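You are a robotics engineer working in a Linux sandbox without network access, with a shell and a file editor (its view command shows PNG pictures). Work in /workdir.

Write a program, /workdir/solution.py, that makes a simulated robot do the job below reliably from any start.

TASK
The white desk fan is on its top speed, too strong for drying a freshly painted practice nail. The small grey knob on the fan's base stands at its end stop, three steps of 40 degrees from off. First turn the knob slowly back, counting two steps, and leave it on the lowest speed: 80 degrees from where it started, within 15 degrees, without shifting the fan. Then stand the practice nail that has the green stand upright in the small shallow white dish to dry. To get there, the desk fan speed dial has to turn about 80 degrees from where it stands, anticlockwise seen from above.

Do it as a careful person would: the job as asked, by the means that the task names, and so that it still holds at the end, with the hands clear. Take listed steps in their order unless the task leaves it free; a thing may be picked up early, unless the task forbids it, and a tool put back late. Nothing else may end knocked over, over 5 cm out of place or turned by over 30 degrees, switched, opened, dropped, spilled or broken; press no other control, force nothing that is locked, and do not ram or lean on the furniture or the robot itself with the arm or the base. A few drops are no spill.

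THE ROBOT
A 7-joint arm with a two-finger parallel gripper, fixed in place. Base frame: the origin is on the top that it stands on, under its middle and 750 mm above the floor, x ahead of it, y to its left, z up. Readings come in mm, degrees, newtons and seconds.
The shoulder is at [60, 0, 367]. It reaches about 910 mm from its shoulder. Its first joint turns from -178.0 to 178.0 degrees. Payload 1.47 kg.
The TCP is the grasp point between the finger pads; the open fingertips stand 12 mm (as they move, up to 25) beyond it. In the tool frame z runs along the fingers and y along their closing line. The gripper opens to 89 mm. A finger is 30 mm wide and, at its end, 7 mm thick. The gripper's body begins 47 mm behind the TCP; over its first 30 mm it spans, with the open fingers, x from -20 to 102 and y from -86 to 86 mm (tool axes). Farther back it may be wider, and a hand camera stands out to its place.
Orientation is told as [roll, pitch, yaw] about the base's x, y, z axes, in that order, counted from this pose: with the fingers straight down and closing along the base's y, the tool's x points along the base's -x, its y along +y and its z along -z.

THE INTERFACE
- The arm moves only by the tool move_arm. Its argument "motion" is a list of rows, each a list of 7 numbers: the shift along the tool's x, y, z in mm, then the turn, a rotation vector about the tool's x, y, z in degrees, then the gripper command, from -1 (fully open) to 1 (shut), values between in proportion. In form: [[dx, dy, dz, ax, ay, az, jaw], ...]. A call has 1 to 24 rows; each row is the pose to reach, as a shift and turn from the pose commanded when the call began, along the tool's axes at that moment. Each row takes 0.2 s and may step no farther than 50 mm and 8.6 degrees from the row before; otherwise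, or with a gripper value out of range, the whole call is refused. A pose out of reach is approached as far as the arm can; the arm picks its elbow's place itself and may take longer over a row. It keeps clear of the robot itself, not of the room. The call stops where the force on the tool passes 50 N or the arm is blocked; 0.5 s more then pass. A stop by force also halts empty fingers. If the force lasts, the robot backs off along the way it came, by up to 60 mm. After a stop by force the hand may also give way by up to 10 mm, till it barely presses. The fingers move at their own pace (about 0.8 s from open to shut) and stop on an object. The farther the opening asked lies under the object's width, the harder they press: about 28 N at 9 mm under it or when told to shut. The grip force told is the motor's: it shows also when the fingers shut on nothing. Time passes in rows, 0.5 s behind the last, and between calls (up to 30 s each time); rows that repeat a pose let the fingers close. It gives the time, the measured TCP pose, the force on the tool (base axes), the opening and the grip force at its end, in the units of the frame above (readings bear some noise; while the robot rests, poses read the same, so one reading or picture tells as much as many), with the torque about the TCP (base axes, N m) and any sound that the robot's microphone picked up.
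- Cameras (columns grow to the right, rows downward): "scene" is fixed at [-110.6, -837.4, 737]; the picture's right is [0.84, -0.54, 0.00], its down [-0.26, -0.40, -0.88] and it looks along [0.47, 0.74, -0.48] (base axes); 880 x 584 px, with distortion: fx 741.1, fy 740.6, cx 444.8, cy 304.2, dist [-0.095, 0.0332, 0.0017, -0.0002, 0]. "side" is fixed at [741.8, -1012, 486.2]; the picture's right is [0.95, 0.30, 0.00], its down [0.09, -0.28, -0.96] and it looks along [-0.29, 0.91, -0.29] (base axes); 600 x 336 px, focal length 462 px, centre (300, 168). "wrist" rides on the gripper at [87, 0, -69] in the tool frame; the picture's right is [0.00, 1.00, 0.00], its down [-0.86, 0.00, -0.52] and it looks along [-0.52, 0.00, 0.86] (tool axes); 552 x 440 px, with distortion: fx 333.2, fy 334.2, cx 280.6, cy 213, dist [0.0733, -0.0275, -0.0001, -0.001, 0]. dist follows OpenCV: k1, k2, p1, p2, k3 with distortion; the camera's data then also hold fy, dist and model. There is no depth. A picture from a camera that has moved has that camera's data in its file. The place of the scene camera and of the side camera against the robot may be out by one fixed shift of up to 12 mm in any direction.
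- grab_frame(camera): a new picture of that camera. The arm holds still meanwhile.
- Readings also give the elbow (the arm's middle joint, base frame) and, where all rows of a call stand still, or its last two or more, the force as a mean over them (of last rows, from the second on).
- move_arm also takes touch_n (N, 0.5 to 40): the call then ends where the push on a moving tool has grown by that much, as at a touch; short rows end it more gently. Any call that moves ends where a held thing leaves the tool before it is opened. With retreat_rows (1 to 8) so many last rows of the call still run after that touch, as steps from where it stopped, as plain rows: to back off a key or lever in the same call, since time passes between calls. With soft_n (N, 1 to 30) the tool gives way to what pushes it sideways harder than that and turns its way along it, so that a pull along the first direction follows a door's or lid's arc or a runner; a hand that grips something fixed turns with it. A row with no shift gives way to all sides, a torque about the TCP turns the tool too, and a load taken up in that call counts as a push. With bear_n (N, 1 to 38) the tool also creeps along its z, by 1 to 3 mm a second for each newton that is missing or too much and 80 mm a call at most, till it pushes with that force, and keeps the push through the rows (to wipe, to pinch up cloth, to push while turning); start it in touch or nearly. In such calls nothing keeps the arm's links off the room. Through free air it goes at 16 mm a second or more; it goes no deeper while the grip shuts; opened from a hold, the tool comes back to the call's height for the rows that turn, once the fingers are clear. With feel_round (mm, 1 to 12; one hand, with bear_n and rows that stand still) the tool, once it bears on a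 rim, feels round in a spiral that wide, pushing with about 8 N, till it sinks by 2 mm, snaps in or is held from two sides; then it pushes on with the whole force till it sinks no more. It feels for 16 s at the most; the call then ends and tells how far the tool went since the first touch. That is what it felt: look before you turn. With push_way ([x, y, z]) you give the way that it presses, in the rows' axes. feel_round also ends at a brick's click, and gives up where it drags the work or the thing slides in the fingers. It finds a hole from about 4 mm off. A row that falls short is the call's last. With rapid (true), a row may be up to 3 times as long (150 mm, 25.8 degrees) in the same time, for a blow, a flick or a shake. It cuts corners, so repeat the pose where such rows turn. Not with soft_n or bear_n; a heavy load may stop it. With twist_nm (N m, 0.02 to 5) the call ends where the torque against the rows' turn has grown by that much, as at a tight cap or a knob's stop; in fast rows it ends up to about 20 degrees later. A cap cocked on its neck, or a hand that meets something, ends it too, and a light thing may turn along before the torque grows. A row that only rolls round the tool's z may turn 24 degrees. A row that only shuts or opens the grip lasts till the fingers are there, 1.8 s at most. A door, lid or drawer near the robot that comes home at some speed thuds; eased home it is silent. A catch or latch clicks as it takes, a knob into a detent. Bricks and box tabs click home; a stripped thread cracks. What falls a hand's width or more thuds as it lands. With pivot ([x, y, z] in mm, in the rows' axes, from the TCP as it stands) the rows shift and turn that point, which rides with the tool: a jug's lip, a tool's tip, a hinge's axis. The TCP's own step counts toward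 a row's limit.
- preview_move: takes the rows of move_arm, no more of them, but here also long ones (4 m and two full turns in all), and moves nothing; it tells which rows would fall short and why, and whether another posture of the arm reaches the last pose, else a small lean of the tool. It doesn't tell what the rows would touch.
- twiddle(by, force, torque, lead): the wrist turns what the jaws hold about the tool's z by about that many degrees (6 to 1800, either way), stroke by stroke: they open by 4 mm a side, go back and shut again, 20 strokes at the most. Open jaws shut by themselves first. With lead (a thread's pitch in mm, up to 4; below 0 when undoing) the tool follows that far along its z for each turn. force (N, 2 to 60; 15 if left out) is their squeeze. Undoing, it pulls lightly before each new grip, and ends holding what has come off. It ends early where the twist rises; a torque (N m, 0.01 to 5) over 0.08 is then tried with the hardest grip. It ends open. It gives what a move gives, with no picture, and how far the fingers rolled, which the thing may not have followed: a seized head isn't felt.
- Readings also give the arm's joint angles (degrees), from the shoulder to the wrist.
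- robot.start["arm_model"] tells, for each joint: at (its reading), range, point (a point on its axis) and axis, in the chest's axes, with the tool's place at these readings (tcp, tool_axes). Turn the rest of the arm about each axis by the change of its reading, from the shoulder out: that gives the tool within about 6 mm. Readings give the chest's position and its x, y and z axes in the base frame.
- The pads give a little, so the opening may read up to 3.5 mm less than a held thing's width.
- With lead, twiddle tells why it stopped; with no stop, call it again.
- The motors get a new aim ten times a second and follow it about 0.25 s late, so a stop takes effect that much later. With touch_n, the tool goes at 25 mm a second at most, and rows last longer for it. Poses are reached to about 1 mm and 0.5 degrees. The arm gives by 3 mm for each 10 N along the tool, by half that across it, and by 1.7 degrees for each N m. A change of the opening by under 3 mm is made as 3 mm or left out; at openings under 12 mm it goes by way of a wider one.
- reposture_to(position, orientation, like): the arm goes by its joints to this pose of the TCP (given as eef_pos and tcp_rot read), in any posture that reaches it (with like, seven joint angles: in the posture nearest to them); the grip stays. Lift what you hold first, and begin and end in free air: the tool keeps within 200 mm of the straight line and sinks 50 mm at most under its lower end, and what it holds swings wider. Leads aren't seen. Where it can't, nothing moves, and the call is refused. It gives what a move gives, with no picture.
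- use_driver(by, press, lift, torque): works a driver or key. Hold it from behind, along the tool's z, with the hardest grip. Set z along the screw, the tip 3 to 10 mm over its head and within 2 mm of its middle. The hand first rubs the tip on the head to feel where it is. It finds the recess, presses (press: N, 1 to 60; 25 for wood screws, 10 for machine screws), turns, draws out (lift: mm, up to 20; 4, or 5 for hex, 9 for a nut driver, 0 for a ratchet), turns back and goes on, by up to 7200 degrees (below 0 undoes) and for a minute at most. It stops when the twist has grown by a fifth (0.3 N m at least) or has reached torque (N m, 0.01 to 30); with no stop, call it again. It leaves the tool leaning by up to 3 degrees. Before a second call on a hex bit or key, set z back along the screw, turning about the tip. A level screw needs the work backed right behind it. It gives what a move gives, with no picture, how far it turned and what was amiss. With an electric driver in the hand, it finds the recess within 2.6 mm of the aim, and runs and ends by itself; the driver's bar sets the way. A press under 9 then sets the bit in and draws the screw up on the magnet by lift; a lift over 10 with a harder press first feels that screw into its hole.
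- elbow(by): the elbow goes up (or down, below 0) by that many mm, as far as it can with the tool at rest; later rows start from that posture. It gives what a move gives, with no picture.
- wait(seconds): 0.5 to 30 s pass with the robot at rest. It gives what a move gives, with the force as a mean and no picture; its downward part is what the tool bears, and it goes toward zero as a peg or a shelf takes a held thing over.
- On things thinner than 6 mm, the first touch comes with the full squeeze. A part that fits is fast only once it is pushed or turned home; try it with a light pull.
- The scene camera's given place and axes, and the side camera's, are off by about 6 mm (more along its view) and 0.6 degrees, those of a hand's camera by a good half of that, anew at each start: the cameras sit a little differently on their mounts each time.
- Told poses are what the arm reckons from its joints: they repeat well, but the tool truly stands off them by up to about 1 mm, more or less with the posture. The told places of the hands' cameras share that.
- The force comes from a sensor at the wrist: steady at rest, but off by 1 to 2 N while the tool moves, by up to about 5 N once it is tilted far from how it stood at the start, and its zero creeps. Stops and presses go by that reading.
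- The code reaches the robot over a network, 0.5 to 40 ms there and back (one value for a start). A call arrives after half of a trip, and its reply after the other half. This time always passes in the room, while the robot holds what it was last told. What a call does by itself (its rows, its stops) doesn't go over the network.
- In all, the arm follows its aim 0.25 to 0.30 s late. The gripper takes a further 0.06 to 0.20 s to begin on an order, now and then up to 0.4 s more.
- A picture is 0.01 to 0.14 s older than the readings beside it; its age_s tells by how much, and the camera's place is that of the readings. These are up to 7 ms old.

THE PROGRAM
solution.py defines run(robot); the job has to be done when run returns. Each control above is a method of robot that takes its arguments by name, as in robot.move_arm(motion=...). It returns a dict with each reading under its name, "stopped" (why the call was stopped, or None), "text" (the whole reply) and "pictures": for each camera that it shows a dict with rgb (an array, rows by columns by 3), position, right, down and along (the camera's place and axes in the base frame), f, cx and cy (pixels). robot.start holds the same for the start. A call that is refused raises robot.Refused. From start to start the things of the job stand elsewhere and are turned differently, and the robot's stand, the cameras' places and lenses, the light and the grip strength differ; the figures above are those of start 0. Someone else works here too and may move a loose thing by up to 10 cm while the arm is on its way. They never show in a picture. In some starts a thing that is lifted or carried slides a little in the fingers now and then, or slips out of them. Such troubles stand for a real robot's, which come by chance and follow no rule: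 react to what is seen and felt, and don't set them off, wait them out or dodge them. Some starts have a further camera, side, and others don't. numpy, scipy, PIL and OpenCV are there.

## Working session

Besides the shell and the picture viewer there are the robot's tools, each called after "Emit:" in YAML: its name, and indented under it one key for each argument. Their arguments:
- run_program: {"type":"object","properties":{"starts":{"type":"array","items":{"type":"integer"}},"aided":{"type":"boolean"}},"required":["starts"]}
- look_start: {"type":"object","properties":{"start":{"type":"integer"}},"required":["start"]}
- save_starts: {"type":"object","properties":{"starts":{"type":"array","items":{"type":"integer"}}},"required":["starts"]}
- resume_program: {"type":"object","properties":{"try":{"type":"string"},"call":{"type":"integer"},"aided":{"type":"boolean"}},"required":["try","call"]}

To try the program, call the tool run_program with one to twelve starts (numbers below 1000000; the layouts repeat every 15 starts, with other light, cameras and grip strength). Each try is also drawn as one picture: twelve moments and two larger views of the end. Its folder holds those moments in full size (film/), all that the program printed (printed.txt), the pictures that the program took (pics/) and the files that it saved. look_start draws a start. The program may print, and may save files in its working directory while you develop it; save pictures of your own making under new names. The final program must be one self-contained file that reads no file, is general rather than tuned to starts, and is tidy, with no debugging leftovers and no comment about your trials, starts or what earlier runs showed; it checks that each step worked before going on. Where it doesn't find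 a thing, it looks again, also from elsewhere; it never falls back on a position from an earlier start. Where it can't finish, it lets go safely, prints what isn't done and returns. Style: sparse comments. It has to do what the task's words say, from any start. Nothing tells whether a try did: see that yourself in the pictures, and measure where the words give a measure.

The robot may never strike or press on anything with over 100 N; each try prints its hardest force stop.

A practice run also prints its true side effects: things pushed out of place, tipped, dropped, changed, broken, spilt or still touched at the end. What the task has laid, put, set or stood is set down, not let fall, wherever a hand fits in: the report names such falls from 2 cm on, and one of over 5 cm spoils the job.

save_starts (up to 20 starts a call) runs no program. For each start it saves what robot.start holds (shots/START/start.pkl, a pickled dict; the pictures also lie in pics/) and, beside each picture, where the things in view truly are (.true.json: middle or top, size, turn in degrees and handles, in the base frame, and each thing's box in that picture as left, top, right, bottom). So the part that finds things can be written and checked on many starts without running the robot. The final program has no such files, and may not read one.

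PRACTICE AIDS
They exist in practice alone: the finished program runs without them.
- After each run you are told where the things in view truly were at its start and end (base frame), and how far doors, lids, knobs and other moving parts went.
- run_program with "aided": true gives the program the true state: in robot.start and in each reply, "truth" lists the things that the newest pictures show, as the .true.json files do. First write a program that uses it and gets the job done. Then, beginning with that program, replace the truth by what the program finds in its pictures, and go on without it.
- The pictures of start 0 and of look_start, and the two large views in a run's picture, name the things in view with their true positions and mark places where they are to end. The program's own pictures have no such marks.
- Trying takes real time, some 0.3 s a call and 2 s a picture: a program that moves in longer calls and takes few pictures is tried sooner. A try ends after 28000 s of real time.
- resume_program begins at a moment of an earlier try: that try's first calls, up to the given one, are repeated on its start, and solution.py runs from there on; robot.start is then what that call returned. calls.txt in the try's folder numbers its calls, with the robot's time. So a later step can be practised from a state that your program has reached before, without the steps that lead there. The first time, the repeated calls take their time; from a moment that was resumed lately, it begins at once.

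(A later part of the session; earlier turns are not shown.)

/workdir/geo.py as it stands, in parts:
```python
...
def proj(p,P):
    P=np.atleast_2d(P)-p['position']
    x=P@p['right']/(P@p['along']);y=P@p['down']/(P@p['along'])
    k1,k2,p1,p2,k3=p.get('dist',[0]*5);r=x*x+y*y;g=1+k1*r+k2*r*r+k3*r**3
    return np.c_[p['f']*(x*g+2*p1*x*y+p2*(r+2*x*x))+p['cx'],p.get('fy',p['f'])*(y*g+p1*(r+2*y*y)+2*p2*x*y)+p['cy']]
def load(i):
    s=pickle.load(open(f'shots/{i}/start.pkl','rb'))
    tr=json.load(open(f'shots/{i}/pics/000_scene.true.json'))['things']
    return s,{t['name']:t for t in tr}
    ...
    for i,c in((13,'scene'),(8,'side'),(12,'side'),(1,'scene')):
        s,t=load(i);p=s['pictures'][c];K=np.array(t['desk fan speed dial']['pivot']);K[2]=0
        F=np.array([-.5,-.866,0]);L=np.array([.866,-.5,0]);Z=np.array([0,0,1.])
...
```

View /workdir/pics/a.png

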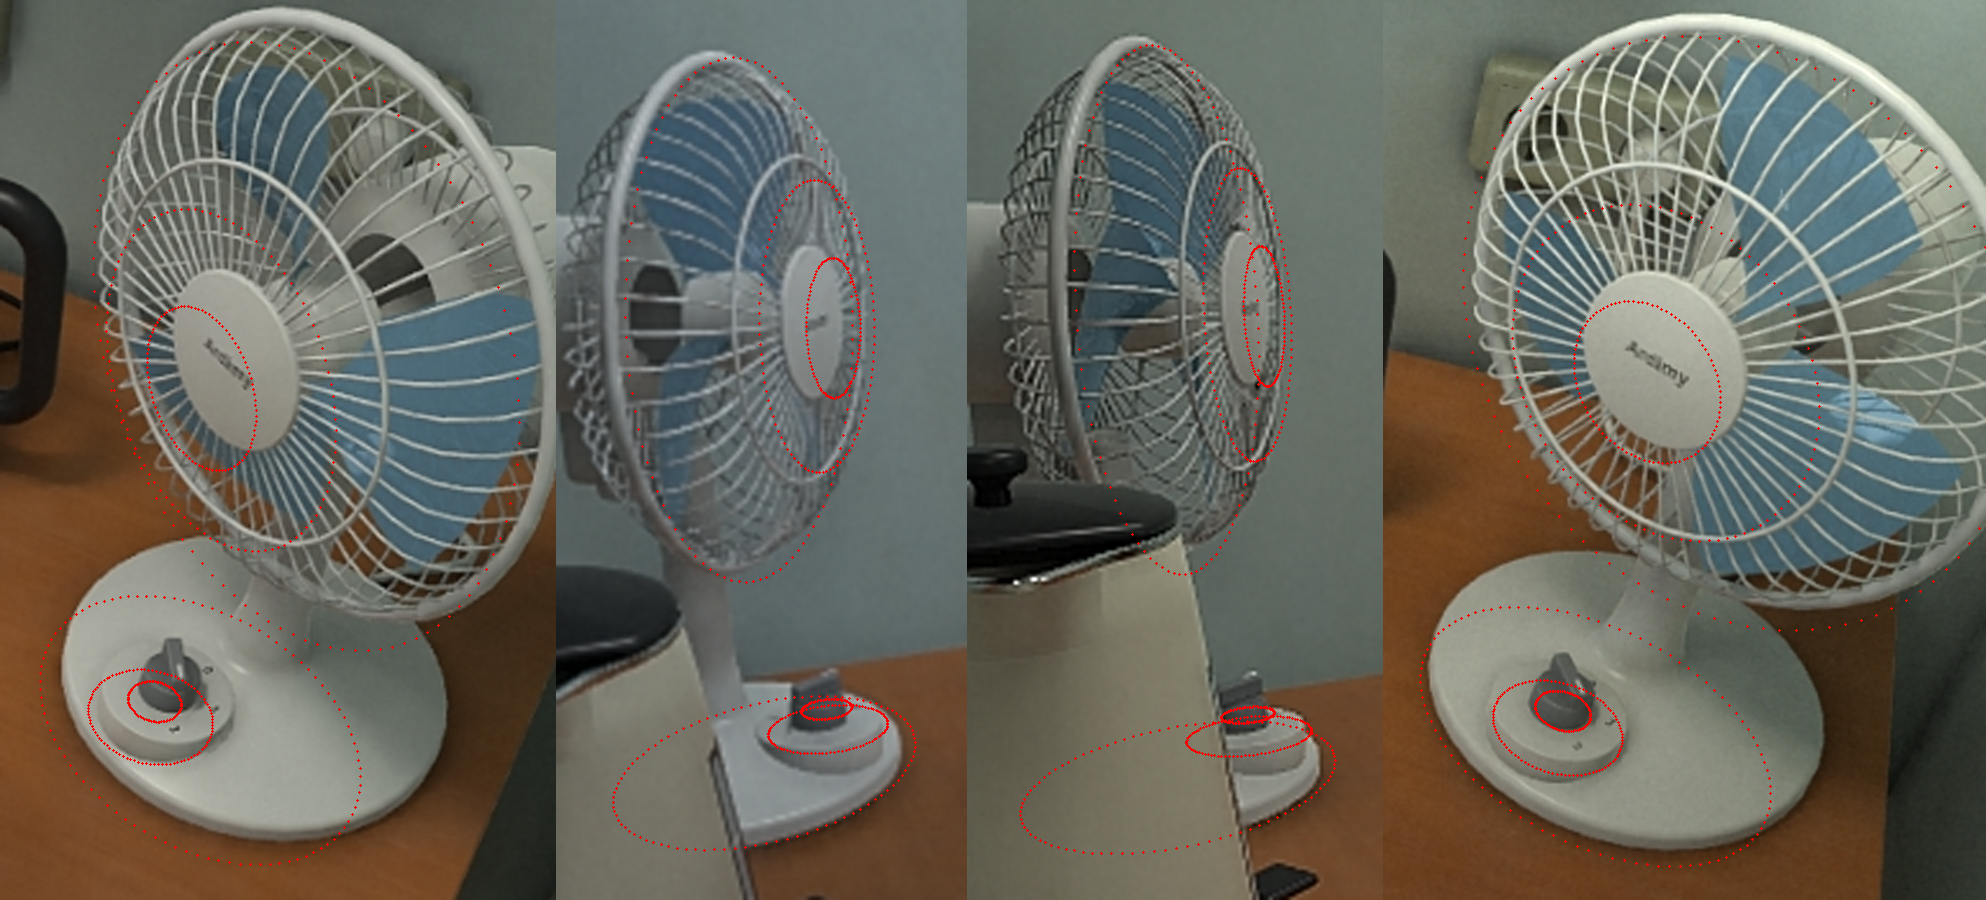

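```bash
cd /workdir; cat > hand.py <<'E'
from geo import *
out=[]
for i,c,ax in((8,'scene',0),(13,'side',0),(12,'scene',0),(8,'side',1)):
    s,t=load(i);p=s['pictures'][c];T=np.array(s['eef_pos'])
    # rectify on the tool's xz (or yz) plane
    u=np.arange(-130,130,.5);w=np.arange(-330,40,.5)
    U,W=np.meshgrid(u,w)
    P=T+np.c_[-U.ravel()*(ax==0),U.ravel()*(ax==1),-W.ravel()]
    uv=proj(p,P).astype(np.float32).reshape(*U.shape,2)
    im=cv2.remap(p['rgb'],uv[...,0],uv[...,1],cv2.INTER_CUBIC)
    im=np.clip(im*1.6,0,255).astype(np.uint8)
    for a in range(-120,130,40):
        x=int((a+130)*2);im[::4,x]=(255,0,0);cv2.putText(im,str(a),(x,12),0,.4,(255,255,0))
    for a in range(-320,40,40):
        y=int((a+330)*2);im[y,::4]=(255,0,0);cv2.putText(im,str(a),(0,y),0,.4,(255,255,0))
    out.append(im)
cv2.imwrite('pics/a.png',np.hstack(out)[...,::-1])
E
python3 hand.py
```

```text
(no output)
```

View /workdir/pics/a.png

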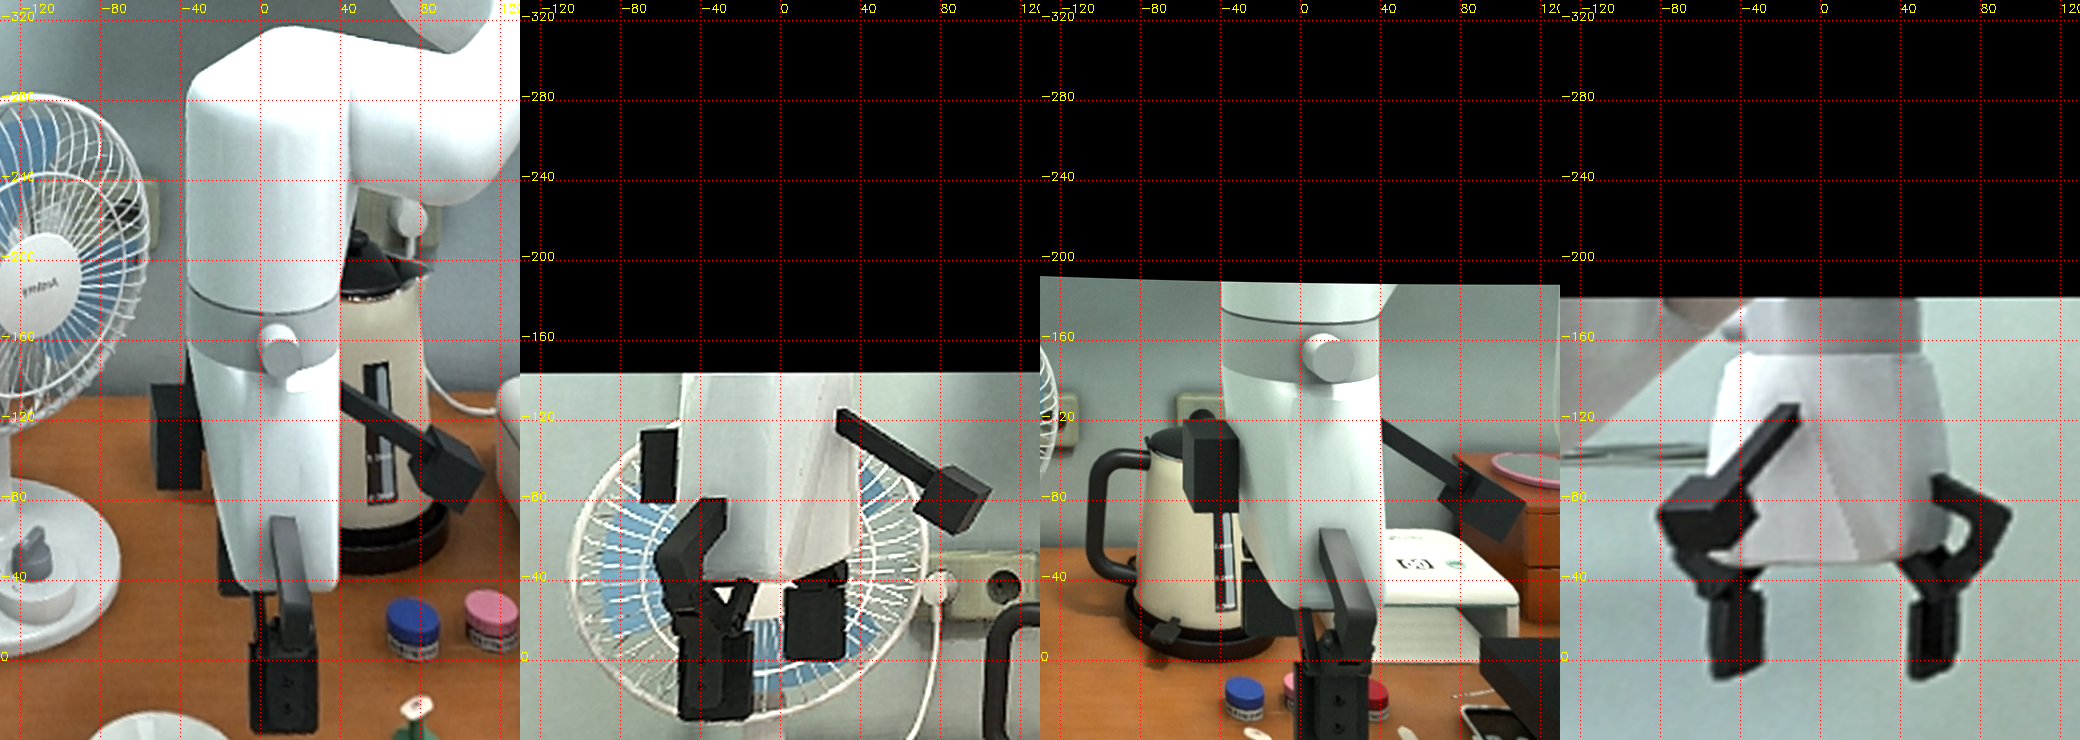

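```bash
cd /workdir; cat > kin.py <<'E'
import pickle,numpy as np
from scipy.spatial.transform import Rotation as Rot
s=pickle.load(open('shots/0/start.pkl','rb'));M=s['arm_model'];C=np.array(s['chest position'])
R0=np.diag([-1.,1,-1])
def fk(q,full=False):
    R=np.eye(3);t=np.zeros(3);ax=[];pt=[]
    for a,p,d in zip(np.array(M['axis']),np.array(M['point']),np.radians(np.array(q)-M['at'])):
        ax.append(R@a);pt.append(R@p+t+C)
        r=Rot.from_rotvec(a/np.linalg.norm(a)*d).as_matrix()
        t=t+R@(p-r@p);R=R@r
    P=R@M['tcp']+t+C;Q=R@np.array(M['tool_axes']).T
    return (P,Q,np.array(ax),np.array(pt)) if full else (P,Q)
def ik(P,R,q):
    q=np.array(q,float)
    for i in range(200):
        p,r,ax,pt=fk(q,True)
        e=np.r_[(P-p)/300,Rot.from_matrix(R@r.T).as_rotvec()]
        if np.abs(e).max()<1e-4:break
        J=np.vstack([np.cross(ax,p-pt).T/300,ax.T])
        d=J.T@np.linalg.solve(J@J.T+1e-3*np.eye(6),e)
        q+=np.degrees(d)/max(1,np.abs(d).max()/.2)
    return q
def att(yaw,tilt=0):
    return Rot.from_euler('xyz',[0,-tilt,yaw],degrees=True).as_matrix()@R0
if __name__=='__main__':
    np.set_printoptions(precision=1,suppress=True,linewidth=150)
    print(att(0,50))
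    for kx in (585,685):
      for q0 in ([0,0,0,130,0,50,110],[-40,-20,40,130,20,50,110],[40,-20,-40,130,-20,50,110]):
        print(kx,q0)
        K=np.array([kx,303,65.])
        q=ik(np.array([420,0,280.]),att(90),q0);print('home',q)
        a=np.array([420,0,280.]);R=att(100,50);b=K-R[:,2]*90
        for t in np.linspace(0,1,11): q=ik(a+(b-a)*t,att(90+10*t,50*t),q)
        for y in (100,80,60,40,30,20):
            R=att(y,50);q=ik(K-R[:,2]*90,R,q);print('look',y,q,fk(q,True)[3][3])
        for y in (20,30,40,60,80,100,110):
            R=att(y,50);q=ik(K,R,q);print('turn',y,q,fk(q,True)[3][3])
E
python3 kin.py
```

```text
[[-0.6  0.   0.8]
 [ 0.   1.   0. ]
 [-0.8  0.  -0.6]]
585 [0, 0, 0, 130, 0, 50, 110]
home [  0.7 -17.8  -0.7 143.3  -0.2  54.6  90.2]
look 100 [ 1.8 44.2  7.9 97.8 56.3 57.3 47.6] [301.2  15.  540.8]
look 80 [  0.8  34.5  12.8 115.9  78.7  39.7  42.2] [268.1  14.4 579.5]
look 60 [  2.3  29.3  18.3 124.6 114.1  26.3  27.4] [245.8  24.  598.5]
look 40 [ 14.5  26.2  12.1 127.1 159.6  22.5   5.4] [227.   54.6 607.4]
look 30 [ 23.5  25.4   6.  127.8 182.1  23.1  -4.6] [216.3  73.9 609.4]
look 20 [ 32.1  25.4   0.5 127.9 204.   24.6 -14.1] [206.3  92.5 609.3]
turn 20 [ 30.1  42.4   0.8 110.  201.8  23.5 -13.6] [264.1 119.3 547.9]
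turn 30 [ 22.8  42.8   6.8 109.5 183.4  22.1  -8.1] [276.3  97.5 546.8]
turn 40 [ 14.6  44.   14.  108.5 164.8  20.2  -2.9] [289.2  72.7 542.6]
turn 60 [ -2.7  49.7  31.3 106.1 121.2  14.2  12.9] [313.5  15.4 522.3]
turn 80 [ -6.4  51.7  31.4 105.9  73.3  23.   42. ] [319.   -1.4 513.7]
turn 100 [-2.2 54.8 22.9 95.3 50.1 42.9 50.5] [327.8  10.3 496.6]
turn 110 [-0.4 58.4 20.5 86.9 41.6 53.  51.5] [335.3  16.6 479. ]
585 [-40, -20, 40, 130, 20, 50, 110]
home [-35.2 -21.4  33.5 142.9  14.1  56.   78.5]
look 100 [-24.   52.4  39.8 100.5  28.4  43.9  62.3] [308.1 -73.9 514. ]
look 80 [-33.1  48.2  50.9 119.5  47.   18.1  58. ] [283.7 -97.2 537.8]
look 60 [-46.2  75.4  77.  128.8  58.  -27.2  45.9] [ 295.2 -171.5  429.5]
look 40 [-39.7  97.   81.7 135.   34.3 -63.9  67.1] [ 316.2 -145.3  323.9]
look 30 [-32.  101.3  81.9 133.   28.  -77.3  76.5] [ 329.9 -107.4  302.2]
look 20 [-23.2 104.3  82.8 128.1  24.6 -88.5  84.5] [340.  -63.3 288.4]
turn 20 [-17.4 106.2  80.  110.   21.8 -76.   82.7] [341.5 -33.9 276.7]
turn 30 [-23.4 103.4  78.4 114.4  24.8 -66.6  75.7] [339.7 -64.8 288.7]
turn 40 [-28.3  99.4  77.  116.8  29.9 -55.7  68. ] [337.  -90.9 307.3]
turn 60 [-31.5  83.4  70.4 114.7  48.3 -27.3  51.1] [ 335.6 -111.3  383.1]
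turn 80 [-18.9  59.4  46.2 108.5  53.1  12.1  52.6] [328.3 -51.9 485. ]
turn 100 [-11.7  58.8  34.6  96.7  36.4  37.   57.6] [333.4 -26.1 481.8]
turn 110 [-8.9 61.7 31.8 88.  29.1 48.4 57.8] [340.1 -15.7 466.6]
585 [40, -20, -40, 130, -20, 50, 110]
home [ 42.3 -23.4 -40.  142.7 -17.7  56.9 104.5]
look 100 [ 31.6  49.  -30.6  96.   79.   76.4  40.8] [287.5 108.7 525.3]
look 80 [ 38.6  38.2 -30.4 115.6  94.7  60.4  41. ] [245.9 114.5 569.4]
look 60 [ 46.   30.6 -28.  127.2 117.7  44.2  38.6] [208.9 118.9 595.8]
look 40 [ 55.7  28.1 -27.2 129.9 149.9  30.2  30.7] [180.8 134.4 603.7]
look 30 [ 62.5  29.2 -30.  128.4 168.6  24.5  24.9] [167.4 150.  600.7]
look 20 [ 71.3  32.3 -35.8 125.6 188.4  19.   18.8] [150.6 172.7 592. ]
turn 20 [ 60.9  48.6 -28.6 107.5 184.8  18.1  24.8] [203.7 206.4 526.4]
turn 30 [ 53.4  45.6 -22.2 110.2 168.8  23.6  27. ] [221.  183.4 537.6]
turn 40 [ 47.1  44.  -17.9 111.8 153.   28.3  29.9] [234.9 164.5 543.1]
turn 60 [ 38.5  44.1 -14.9 111.5 123.6  38.5  36.1] [256.5 138.9 542.4]
turn 80 [ 33.6  47.6 -16.5 105.3  99.4  51.1  39.9] [276.6 126.3 527.5]
turn 100 [ 30.1  54.2 -18.6  92.8  81.   65.3  40.7] [299.  119.4 498.3]
turn 110 [ 28.4  58.5 -19.2  84.2  73.5  72.6  40.4] [310.6 116.2 477.9]
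685 [0, 0, 0, 130, 0, 50, 110]
home [  0.7 -17.8  -0.7 143.3  -0.2  54.6  90.2]
look 100 [ 0.3 62.9 10.  64.8 45.6 66.2 60.9] [344.3  10.7 454.4]
look 80 [-1.3 48.3 14.2 93.  63.1 42.  56.9] [312.7   7.3 524.1]
look 60 [ -2.7  42.2  23.1 105.6  91.6  20.8  44.9] [293.1   9.5 552. ]
look 40 [  9.2  38.7  15.6 105.9 144.4  13.1  15.4] [277.6  49.6 564.1]
look 30 [ 22.5  37.3   3.1 106.2 168.5  13.6   6.5] [261.4  86.6 568.5]
look 20 [ 36.7  37.9 -10.2 105.8 191.3  12.8  -0.7] [242.6 124.5 566.5]
turn 20 [ 33.3  56.1  -8.8  83.2 191.5   8.4  -0.4] [291.7 142.8 487.6]
turn 30 [ 20.7  55.8   6.   83.3 171.6   8.7   0.7] [312.1 101.3 488.7]
turn 40 [  7.8  58.8  22.   81.9 150.5   5.4   2.2] [330.5  57.1 477.4]
turn 60 [-16.9  96.3  84.1  64.1 103.8 -33.8 -22.2] [353.2 -34.7 329.5]
turn 80 [  3.7 107.4 132.5  22.   92.  -64.2 -71.5] [347.1  57.  313.2]
turn 100 [  4.7 107.6 137.5  22.   91.3 -75.9 -84.9] [347.1  58.9 315.5]
turn 110 [  5.2 107.2 138.5  22.   91.  -81.4 -90.8] [347.1  61.3 318.1]
685 [-40, -20, 40, 130, 20, 50, 110]
home [-35.2 -21.4  33.5 142.9  14.1  56.   78.5]
look 100 [-16.2  69.5  39.4  66.9  15.3  57.8  73.4] [346.4 -48.5 432. ]
look 80 [-25.1  58.7  44.9  96.6  27.3  27.2  75.3] [319.7 -80.9 487.8]
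look 60 [-30.7  59.8  56.9 112.3  40.1  -3.8  74.5] [312.4 -98.9 489.9]
look 40 [-30.6  74.7  70.  117.7  39.  -39.3  80.2] [ 332.5 -103.6  427.1]
look 30 [-25.3  79.7  71.9 116.6  36.5 -53.7  87.4] [344.5 -79.5 403.3]
look 20 [-18.1  83.   72.6 112.4  36.2 -65.4  94.4] [353.8 -43.5 387. ]
turn 20 [ -7.9  88.7  67.3  89.9  35.3 -54.2  90.9] [357.2   7.7 353.3]
turn 30 [-13.   86.   66.   94.5  35.6 -44.6  84.9] [357.  -19.6 366.2]
turn 40 [-16.5  82.1  63.5  96.5  38.2 -33.1  78.3] [354.7 -38.1 384.2]
turn 60 [-15.2  70.2  50.2  94.4  43.8  -3.4  70.8] [347.6 -36.3 434.8]
turn 80 [-10.8  67.5  38.4  84.6  34.2  24.5  71.8] [347.4 -21.7 441.4]
turn 100 [-5.8 74.8 33.6 63.1 22.5 51.9 70.5] [355.6  -0.7 401.7]
turn 110 [-0.3 83.9 32.7 41.9 17.1 69.3 69.4] [356.2  26.7 354.5]
685 [40, -20, -40, 130, -20, 50, 110]
home [ 42.3 -23.4 -40.  142.7 -17.7  56.9 104.5]
look 100 [ 19.1  65.6 -24.9  62.8  75.   80.8  54.1] [337.9  73.  444.9]
look 80 [ 27.6  50.6 -24.6  91.6  87.8  62.   51.8] [297.5  99.6 516.4]
look 60 [ 34.8  41.7 -22.2 106.9 106.9  43.5  49.9] [261.  115.7 553.6]
look 40 [ 43.2  38.6 -20.9 110.9 134.9  26.5  43.4] [234.  137.9 565.5]
look 30 [ 49.8  39.8 -23.9 109.2 152.3  19.4  38.6] [221.1 157.7 561.5]
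look 20 [ 58.7  43.4 -30.8 105.7 170.1  12.6  35.1] [204.4 186.1 549.1]
turn 20 [ 49.4  60.2 -24.9  83.3 167.2   8.6  39.4] [257.5 196.9 471.3]
turn 30 [ 41.   56.4 -15.8  87.  151.8  14.5  38.8] [274.6 167.7 487.2]
turn 40 [ 33.9  54.6  -9.2  89.3 135.1  19.5  41.6] [287.9 142.9 494.6]
turn 60 [ 26.2  55.   -6.3  89.3 105.3  32.8  49.9] [304.7 113.9 492.5]
turn 80 [22.4 60.  -9.3 80.3 84.4 49.9 53.9] [321.7  98.9 468.7]
turn 100 [ 18.5  70.8 -11.5  59.6  69.1  68.8  55.9] [341.8  83.2 414.7]
turn 110 [ 15.4  81.9 -11.9  38.6  62.7  80.4  59.2] [349.5  68.4 357.3]
```

```bash
cd /workdir; cat > lib0.py <<'E'
import pickle
import numpy as np
from scipy.spatial.transform import Rotation as Rot
DOWN=np.diag([-1.,1,-1])
def att(yaw,tilt=0):
    return Rot.from_euler('xyz',[0,-tilt,yaw],degrees=True).as_matrix()@DOWN
class Arm:
    def __init__(s,robot):
        s.robot=robot;s.r=robot.start;s.jaw=-1;s.n=0
    @property
    def p(s): return np.array(s.r['eef_pos'],float)
    @property
    def R(s): return Rot.from_euler('xyz',s.r['tcp_rot'],degrees=True).as_matrix()@DOWN
    def say(s,tag=''):
        print(tag,s.r['stopped'],'|',s.r['text'].split('elbow')[0].replace('\n','; ') if 'sound' not in s.r['text'] else s.r['text'].replace('\n','; '))
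    def path(s,poses,**kw):
        for i in range(0,len(poses),24):
            p,R=s.p,s.R
            rows=[[*map(float,R.T@(P-p)),*map(float,Rot.from_matrix(R.T@Q).as_rotvec(degrees=True)),s.jaw] for P,Q in poses[i:i+24]]
            s.r=s.robot.move_arm(motion=rows,**kw)
            if s.r['stopped']: return False
        return True
    def go(s,P,Q=None,mm=35,deg=7,**kw):
        p,R=s.p,s.R;Q=R if Q is None else Q;P=np.array(P,float)
        v=Rot.from_matrix(R.T@Q).as_rotvec()
        n=max(1,int(np.ceil(max(np.linalg.norm(P-p)/mm,np.degrees(np.linalg.norm(v))/deg))))
        return s.path([(p+(P-p)*t,R@Rot.from_rotvec(v*t).as_matrix()) for t in np.arange(1,n+1)/n],**kw)
    def grip(s,w):
        s.jaw=float(np.clip(1-2*w/89,-1,1));s.r=s.robot.move_arm(motion=[[0,0,0,0,0,0,s.jaw]])
    def snap(s,tag,cam='wrist'):
        r=s.robot.grab_frame(camera=cam)
        pickle.dump((r,s.r),open(f'{tag}.pkl','wb'))
        return r
E
cat > exp.py <<'E'
def run(robot):
    a=Arm(robot)
    T={t['name']:t for t in robot.start['truth']} if isinstance(robot.start['truth'],list) else robot.start['truth']
    print(T.keys())
    K=np.array(T['desk fan speed dial']['pivot']);N=np.array(T['practice nail on a green stand']['centre']);D=np.array(T['trinket dish']['centre'])
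    a.go([*a.p[:2],max(a.p[2],320)]);a.say('up');print(a.r.keys(),a.r['pictures'].keys())
    a.r=robot.reposture_to(position=[450,-60,340],orientation=[0,-10,85],like=[40,-20,-45,130,-20,60,105]);a.say('home')
    r=a.snap('survey');print(r.keys(),r['text'])
    a.snap('survey_scene','scene')
    G=K+[0,0,29]
    for y,d in((100,100),(60,100),(25,100),(25,50),(60,50),(100,50),(100,120)):
        R=att(y,50);a.go(G-R[:,2]*d,R);a.say(f'look {y} {d}');a.snap(f'k{y}_{d}')
    R=att(90)
    a.go([500,60,150],R);a.say()
    for h in (150,80):
        a.go([N[0],N[1]-20,h],R);a.say('nail');a.snap(f'n{h}')
    a.go([N[0],N[1]-20,150],R)
    a.go([D[0],D[1]-30,120],R);a.say('dish');a.snap('d120')
    S=np.array([520,110,50.])
    a.go(S+[0,0,60],R);a.go(S)
    for w in (89,60,46,32,20,0):
        a.grip(w);a.say('grip');a.snap(f'w{w}')
        a.go([*S[:2],8],mm=2,touch_n=3);a.say(f'touch {w}')
        a.r=robot.wait(seconds=0.5);a.say('wait')
        a.go([*S[:2],32]);a.say('up')
    a.go(S+[0,0,60])
E
cat lib0.py exp.py > solution.py
```

```text
(no output)
```

Emit:
run_program:
  starts: [0]
  aided: true

```text
start 0: the program ran to its end; ended at 58 s after 59 calls; force stops 0; side effects: none; picture: runs/002_start0/film.png
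truly, at the start (base frame, mm): desk fan speed dial middle [635.0, 303.0, 48.0], turned to 120.0 degrees (shut 0.0, open 120.0); practice nail on a green stand middle [376.0, 122.0, 16.0], turned -36.0 degrees; trinket dish middle [443.0, -28.0, 12.0], turned 47.0 degrees
truly, at the end (base frame, mm): desk fan speed dial middle [635.0, 303.0, 48.0], turned to 120.0 degrees (shut 0.0, open 120.0); practice nail on a green stand middle [376.0, 122.0, 16.0], turned -36.0 degrees; trinket dish middle [443.0, -28.0, 12.0], turned 47.0 degrees; blue gel pot lid middle [349.0, 265.0, 19.0], turned 14.0 degrees; blue gel pot middle [349.0, 265.0, 11.0], turned 14.0 degrees; kettle switch middle [417.0, 338.0, 38.0], turned to 0.0 degrees (shut 0.0, open 14.0); practice nail on a black stand middle [275.0, 182.0, 16.0], turned 90.0 degrees; desk fan middle [671.0, 361.0, 201.0], turned -30.0 degrees; desk fan vanes middle [651.0, 324.0, 266.0], turned to 269962.9 degrees (shut 0.0, open 180.0); pink gel pot lid middle [287.0, 273.0, 19.0], turned 2.0 degrees; pink gel pot middle [287.0, 273.0, 11.0], turned 2.0 degrees; practice nail on a white stand middle [220.0, 182.0, 16.0], turned 90.0 degrees; red gel pot lid middle [225.0, 265.0, 19.0], turned -10.0 degrees; red gel pot middle [225.0, 265.0, 11.0], turned -10.0 degrees; kettle middle [393.0, 435.0, 114.0], turned 0.0 degrees; kettle lid middle [365.0, 436.0, 215.0], turned to -0.0 degrees (shut 0.0, open 82.0)
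truly, parts that move: desk fan speed dial turns from 0 (shut) to 120 (open) degrees: 120 at the start, 120 to 120 on the way, 120 at the end; desk fan vanes turns from 0 (shut) to 180 (open) degrees: 39619.7 at the start, 39619.7 to 269963 on the way, 269963 at the end; kettle switch turns from 0 (shut) to 14 (open) degrees: 0 at the start, 0 to 0 on the way, 0 at the end; kettle lid turns from 0 (shut) to 82 (open) degrees: -0 at the start, -0 to -0 on the way, -0 at the end; blue case clasp button slides from 0 (shut) to 2 (open) mm: -0 at the start, -0 to -0 on the way, -0 at the end; blue manicure case lid turns from 0 (shut) to 180 (open) degrees: 180 at the start, 180 to 180 on the way, 180 at the end
, 49.2, 28.3, 69.3]; 
up None | t: 47.5; eef_pos: [519.9, 110.2, 31.2]; tcp_rot: [0.0, 0.2, 89.7]; ft_force: [0.0, 0.0, -0.2]; moment: [0.0, 0.0, 0.0]; width: 32.0; gripper_force: 0.1; joint angles: [49.6, 42.6, -32.6, 122.3, 48.4, 28.8, 69.9]; 
grip None | t: 48.6; eef_pos: [519.8, 110.3, 31.4]; tcp_rot: [0.0, 0.2, 89.7]; ft_force: [0.2, 0.0, 0.1]; mean force: [0.16, 0.03, -0.06]; moment: [-0.01, 0.04, 0.0]; width: 20.0; gripper_force: 0.1; joint angles: [49.6, 42.5, -32.6, 122.3, 48.4, 28.9, 70.0]; 
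touch 20 stopped in row 5: the force on the tool changed by as much as was asked; the commanded pose now lies on the row's line, as far along as the tool got | t: 50.1; eef_pos: [520.1, 109.8, 25.8]; tcp_rot: [0.0, 0.2, 89.7]; ft_force: [-0.4, -0.1, 0.5]; moment: [0.01, -0.02, 0.0]; width: 20.0; gripper_force: 0.0; joint angles: [48.9, 43.3, -31.8, 121.9, 49.0, 28.4, 69.5]; 
wait None | t: 51.1; eef_pos: [520.1, 109.8, 25.9]; tcp_rot: [0.0, 0.2, 89.7]; ft_force: [0.1, 0.1, 0.2]; mean force: [-0.23, -0.02, 0.27]; moment: [-0.01, 0.05, 0.0]; width: 20.0; gripper_force: 0.0; joint angles: [48.9, 43.3, -31.9, 121.9, 49.0, 28.4, 69.5]; 
up None | t: 51.9; eef_pos: [520.0, 110.2, 32.1]; tcp_rot: [0.0, 0.2, 89.7]; ft_force: [0.0, -0.4, -0.2]; moment: [0.06, 0.01, 0.0]; width: 20.0; gripper_force: 0.0; joint angles: [49.5, 42.4, -32.6, 122.3, 48.2, 28.9, 70.1]; 
grip None | t: 53.0; eef_pos: [520.0, 110.1, 32.1]; tcp_rot: [0.0, 0.2, 89.7]; ft_force: [0.1, -0.3, 0.1]; mean force: [0.0, -0.16, -0.13]; moment: [0.05, 0.03, 0.0]; width: 0.0; gripper_force: 22.2; joint angles: [49.5, 42.4, -32.6, 122.3, 48.2, 28.9, 70.1]; 
touch 0 stopped in row 6: the force on the tool changed by as much as was asked; the commanded pose now lies on the row's line, as far along as the tool got | t: 54.7; eef_pos: [519.9, 110.2, 24.9]; tcp_rot: [0.0, 0.2, 89.7]; ft_force: [-0.4, -0.2, 0.3]; moment: [0.04, 0.0, 0.01]; width: 0.0; gripper_force: 22.3; joint angles: [48.8, 43.4, -31.6, 121.9, 49.0, 28.2, 69.5]; 
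wait None | t: 55.7; eef_pos: [519.9, 110.1, 24.9]; tcp_rot: [0.0, 0.2, 89.7]; ft_force: [-0.2, -0.1, 0.3]; mean force: [-0.34, -0.15, 0.25]; moment: [0.02, 0.0, 0.0]; width: 0.0; gripper_force: 22.6; joint angles: [48.8, 43.4, -31.6, 121.9, 49.0, 28.2, 69.5]; 
up None | t: 56.4; eef_pos: [520.0, 110.2, 32.1]; tcp_rot: [0.0, 0.2, 89.7]; ft_force: [0.4, -0.1, -0.4]; moment: [0.02, 0.07, 0.0]; width: 0.0; gripper_force: 22.6; joint angles: [49.4, 42.3, -32.5, 122.4, 48.2, 28.7, 70.1];
```

```bash
cd /workdir; d=runs/002_start0; ls $d $d/pics | tr '\n' ' '; echo; sed -e 's/the force on the tool changed.*got//' -e 's/joint angles/q/; s/gripper_force/gf/; s/eef_pos//; s/tcp_rot//; s/ft_force/F/' $d/printed.txt | grep -v '^up\|^grip' | cut -c1-260 | head -50
cat > sheet.py <<'E'
import sys,pickle,cv2,numpy as np
d=sys.argv[1];cols=int(sys.argv[2]);t=[]
for n in sys.argv[3:]:
    r=pickle.load(open(f'{d}/{n}.pkl','rb'))[0]
    im=cv2.resize(list(r['pictures'].values())[0]['rgb'],(552,440)).copy();cv2.putText(im,n,(5,15),0,.5,(255,255,0));t.append(im)
while len(t)%cols:t.append(t[0]*0)
cv2.imwrite('pics/a.png',np.vstack([np.hstack(t[i:i+cols]) for i in range(0,len(t),cols)])[...,::-1])
E
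python3 sheet.py $d 3 survey k100_100 k60_100 k25_100 k25_50 k100_50 n150 n80 d120
```

```text
runs/002_start0: calls.txt d120.pkl film film.png k100_100.pkl k100_120.pkl k100_50.pkl k25_100.pkl k25_50.pkl k60_100.pkl k60_50.pkl n150.pkl n80.pkl pics printed.txt solution.py survey.pkl survey_scene.pkl w0.pkl w20.pkl w32.pkl w46.pkl w60.pkl w89.pkl  runs/002_start0/pics: 000_scene.json 000_scene.png 000_side.json 000_side.png 000_wrist.json 000_wrist.png 003_wrist.json 003_wrist.png 004_scene.json 004_scene.png 006_wrist.json 006_wrist.png 008_wrist.json 008_wrist.png 011_wrist.json 011_wrist.png 013_wrist.json 013_wrist.png 015_wrist.json 015_wrist.png 017_wrist.json 017_wrist.png 020_wrist.json 020_wrist.png 023_wrist.json 023_wrist.png 026_wrist.json 026_wrist.png 029_wrist.json 029_wrist.png 034_wrist.json 034_wrist.png 040_wrist.json 040_wrist.png 046_wrist.json 046_wrist.png 052_wrist.json 052_wrist.png 058_wrist.json 058_wrist.png 063_wrist.json 063_wrist.png 
dict_keys(['desk fan speed dial', 'practice nail on a green stand', 'trinket dish'])
dict_keys(['stopped', 'text', 't', '', '', 'F', 'moment', 'width', 'gf', 'q', 'elbow', "joints allow a turn about the tool's z of", 'chest position', 'chest axes', 'truth', 'pictures']) dict_keys([])
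home None | t: 3.0; : [449.8, -59.5, 340.1]; : [0.0, -9.6, 85.1]; F: [0.0, -0.5, 0.0]; moment: [0.07, -0.01, 0.0]; width: 88.7; gf: 0.0; q: [42.0, -22.8, -49.9, 129.5, -8.3, 66.0, 92.7]; 
dict_keys(['stopped', 'text', 'taken', 'truth', 'pictures']) taken
look 100 100 None | t: 5.9; : [649.5, 228.1, 131.6]; : [-0.3, -50.4, 100.1]; F: [-0.1, -1.2, 0.9]; moment: [0.06, -0.05, -0.06]; width: 88.7; gf: 0.0; q: [26.1, 56.0, -29.9, 81.5, 78.1, 80.4, 46.4]; 
look 60 100 None | t: 7.7; : [596.0, 236.0, 129.3]; : [0.5, -49.9, 59.4]; F: [0.1, 0.3, 0.9]; moment: [-0.09, 0.04, 0.0]; width: 88.7; gf: 0.1; q: [43.9, 35.2, -29.8, 119.4, 112.2, 46.1, 45.4]; 
look 25 100 None | t: 9.9; : [566.5, 270.1, 129.4]; : [0.1, -50.3, 25.4]; F: [0.5, 0.9, 1.3]; moment: [-0.13, 0.16, -0.06]; width: 88.7; gf: 0.1; q: [63.8, 34.7, -33.1, 120.1, 168.0, 20.0, 31.6]; 
look 25 50 None | t: 10.9; : [599.9, 287.0, 96.3]; : [-0.3, -49.9, 25.2]; F: [0.8, 0.8, 1.6]; moment: [-0.14, 0.2, -0.04]; width: 88.7; gf: 0.1; q: [59.5, 44.3, -29.7, 109.7, 167.6, 18.8, 34.8]; 
look 60 50 None | t: 12.6; : [616.0, 269.9, 97.5]; : [0.2, -49.7, 59.8]; F: [-0.1, -0.1, 1.1]; moment: [-0.07, 0.03, -0.01]; width: 88.7; gf: 0.2; q: [40.6, 42.4, -23.2, 110.9, 115.2, 42.7, 44.9]; 
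look 100 50 None | t: 14.3; : [641.6, 265.1, 96.8]; : [-0.5, -49.9, 100.6]; F: [-0.1, -0.9, 0.3]; moment: [0.06, -0.02, -0.04]; width: 88.7; gf: 0.0; q: [28.0, 58.9, -26.5, 80.9, 79.7, 75.2, 45.9]; 
look 100 120 None | t: 15.4; : [650.4, 212.8, 142.8]; : [-0.2, -50.3, 99.8]; F: [-0.7, -0.7, -0.2]; moment: [0.12, -0.08, -0.11]; width: 88.7; gf: 0.0; q: [23.9, 54.1, -28.6, 82.2, 75.6, 80.6, 46.6]; 
 None | t: 17.7; : [500.3, 59.4, 150.6]; : [0.0, -0.2, 90.1]; F: [0.1, 0.0, 0.0]; moment: [-0.01, 0.02, 0.0]; width: 88.7; gf: 0.0; q: [71.7, 29.3, -64.0, 131.6, 41.0, 42.3, 68.1]; 
nail None | t: 19.8; : [375.6, 103.5, 150.1]; : [0.2, 0.3, 90.0]; F: [0.1, -0.3, 0.5]; moment: [0.04, 0.02, 0.0]; width: 88.7; gf: 0.1; q: [122.0, 22.0, -97.8, 154.5, 39.2, 35.5, 79.8]; 
nail None | t: 20.9; : [376.1, 101.4, 79.6]; : [0.2, 0.0, 90.0]; F: [-0.3, 0.1, -0.3]; moment: [-0.01, -0.04, 0.01]; width: 88.7; gf: 0.1; q: [81.1, 22.1, -53.0, 152.6, 53.0, 22.3, 69.2]; 
dish None | t: 23.7; : [442.0, -58.8, 120.7]; : [-0.1, -0.1, 90.1]; F: [0.4, -0.5, 0.4]; moment: [0.05, 0.06, -0.01]; width: 88.7; gf: 0.0; q: [51.7, 18.2, -56.3, 144.9, 33.0, 28.8, 57.0]; 
touch 89 stopped in row 22:  | t: 32.0; : [521.0, 110.1, 13.0]; : [0.0, 0.2, 90.0]; F: [0.3, -0.5, 0.5]; moment: [0.04, 0.04, -0.01]; width: 88.7; gf: 0.1; q: [48.0, 45.4, -30.6, 120.7, 51.0, 27.6, 67.9]; 
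wait None | t: 33.0; : [520.9, 110.1, 13.0]; : [0.0, 0.3, 89.9]; F: [0.5, -0.2, 0.6]; mean force: [0.27, -0.47, 0.57]; moment: [0.0, 0.02, -0.01]; width: 88.7; gf: 0.2; q: [48.1, 45.5, -30.6, 120.7, 51.0, 27.6, 68.0]; 
touch 60 stopped in row 7:  | t: 36.8; : [519.8, 109.4, 21.7]; : [0.0, 0.2, 90.0]; F: [-0.1, -0.2, 1.1]; moment: [0.02, 0.02, 0.01]; width: 59.9; gf: 0.1; q: [48.7, 44.0, -31.5, 121.6, 49.8, 28.1, 68.6]; 
wait None | t: 37.8; : [519.7, 109.4, 21.7]; : [0.0, 0.2, 90.0]; F: [0.1, 0.1, 0.9]; mean force: [-0.01, -0.03, 0.95]; moment: [0.01, 0.03, 0.0]; width: 59.9; gf: 0.1; q: [48.7, 44.0, -31.5, 121.6, 49.8, 28.1, 68.6]; 
touch 46 stopped in row 6:  | t: 41.4; : [520.7, 110.5, 23.9]; : [0.0, 0.2, 89.7]; F: [-0.3, 0.1, 0.6]; moment: [-0.01, -0.01, 0.0]; width: 46.1; gf: 0.1; q: [48.9, 43.7, -31.8, 121.6, 49.4, 28.4, 69.3]; 
wait None | t: 42.4; : [520.6, 110.5, 23.9]; : [0.0, 0.2, 89.7]; F: [-0.1, -0.1, 0.5]; mean force: [-0.1, 0.09, 0.43]; moment: [0.05, -0.01, 0.01]; width: 46.1; gf: 0.0; q: [48.9, 43.7, -31.8, 121.6, 49.4, 28.4, 69.3]; 
touch 32 stopped in row 5:  | t: 45.8; : [519.7, 109.6, 25.6]; : [0.0, 0.2, 89.7]; F: [-0.1, 0.2, 0.6]; moment: [0.0, 0.0, 0.0]; width: 32.0; gf: 0.1; q: [48.9, 43.4, -31.8, 122.0, 49.2, 28.3, 69.3]; 
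wait None | t: 46.8; : [519.7, 109.6, 25.6]; : [0.0, 0.2, 89.7]; F: [-0.3, 0.1, 0.6]; mean force: [-0.21, 0.13, 0.57]; moment: [0.02, -0.04, 0.01]; width: 32.0; gf: 0.0; q: [48.9, 43.4, -31.9, 122.0, 49.2, 28.3, 69.3]; 
touch 20 stopped in row 5:  | t: 50.1; : [520.1, 109.8, 25.8]; : [0.0, 0.2, 89.7]; F: [-0.4, -0.1, 0.5]; moment: [0.01, -0.02, 0.0]; width: 20.0; gf: 0.0; q: [48.9, 43.3, -31.8, 121.9, 49.0, 28.4, 69.5]; 
wait None | t: 51.1; : [520.1, 109.8, 25.9]; : [0.0, 0.2, 89.7]; F: [0.1, 0.1, 0.2]; mean force: [-0.23, -0.02, 0.27]; moment: [-0.01, 0.05, 0.0]; width: 20.0; gf: 0.0; q: [48.9, 43.3, -31.9, 121.9, 49.0, 28.4, 69.5]; 
touch 0 stopped in row 6:  | t: 54.7; : [519.9, 110.2, 24.9]; : [0.0, 0.2, 89.7]; F: [-0.4, -0.2, 0.3]; moment: [0.04, 0.0, 0.01]; width: 0.0; gf: 22.3; q: [48.8, 43.4, -31.6, 121.9, 49.0, 28.2, 69.5]; 
wait None | t: 55.7; : [519.9, 110.1, 24.9]; : [0.0, 0.2, 89.7]; F: [-0.2, -0.1, 0.3]; mean force: [-0.34, -0.15, 0.25]; moment: [0.02, 0.0, 0.0]; width: 0.0; gf: 22.6; q: [48.8, 43.4, -31.6, 121.9, 49.0, 28.2, 69.5]; 
```

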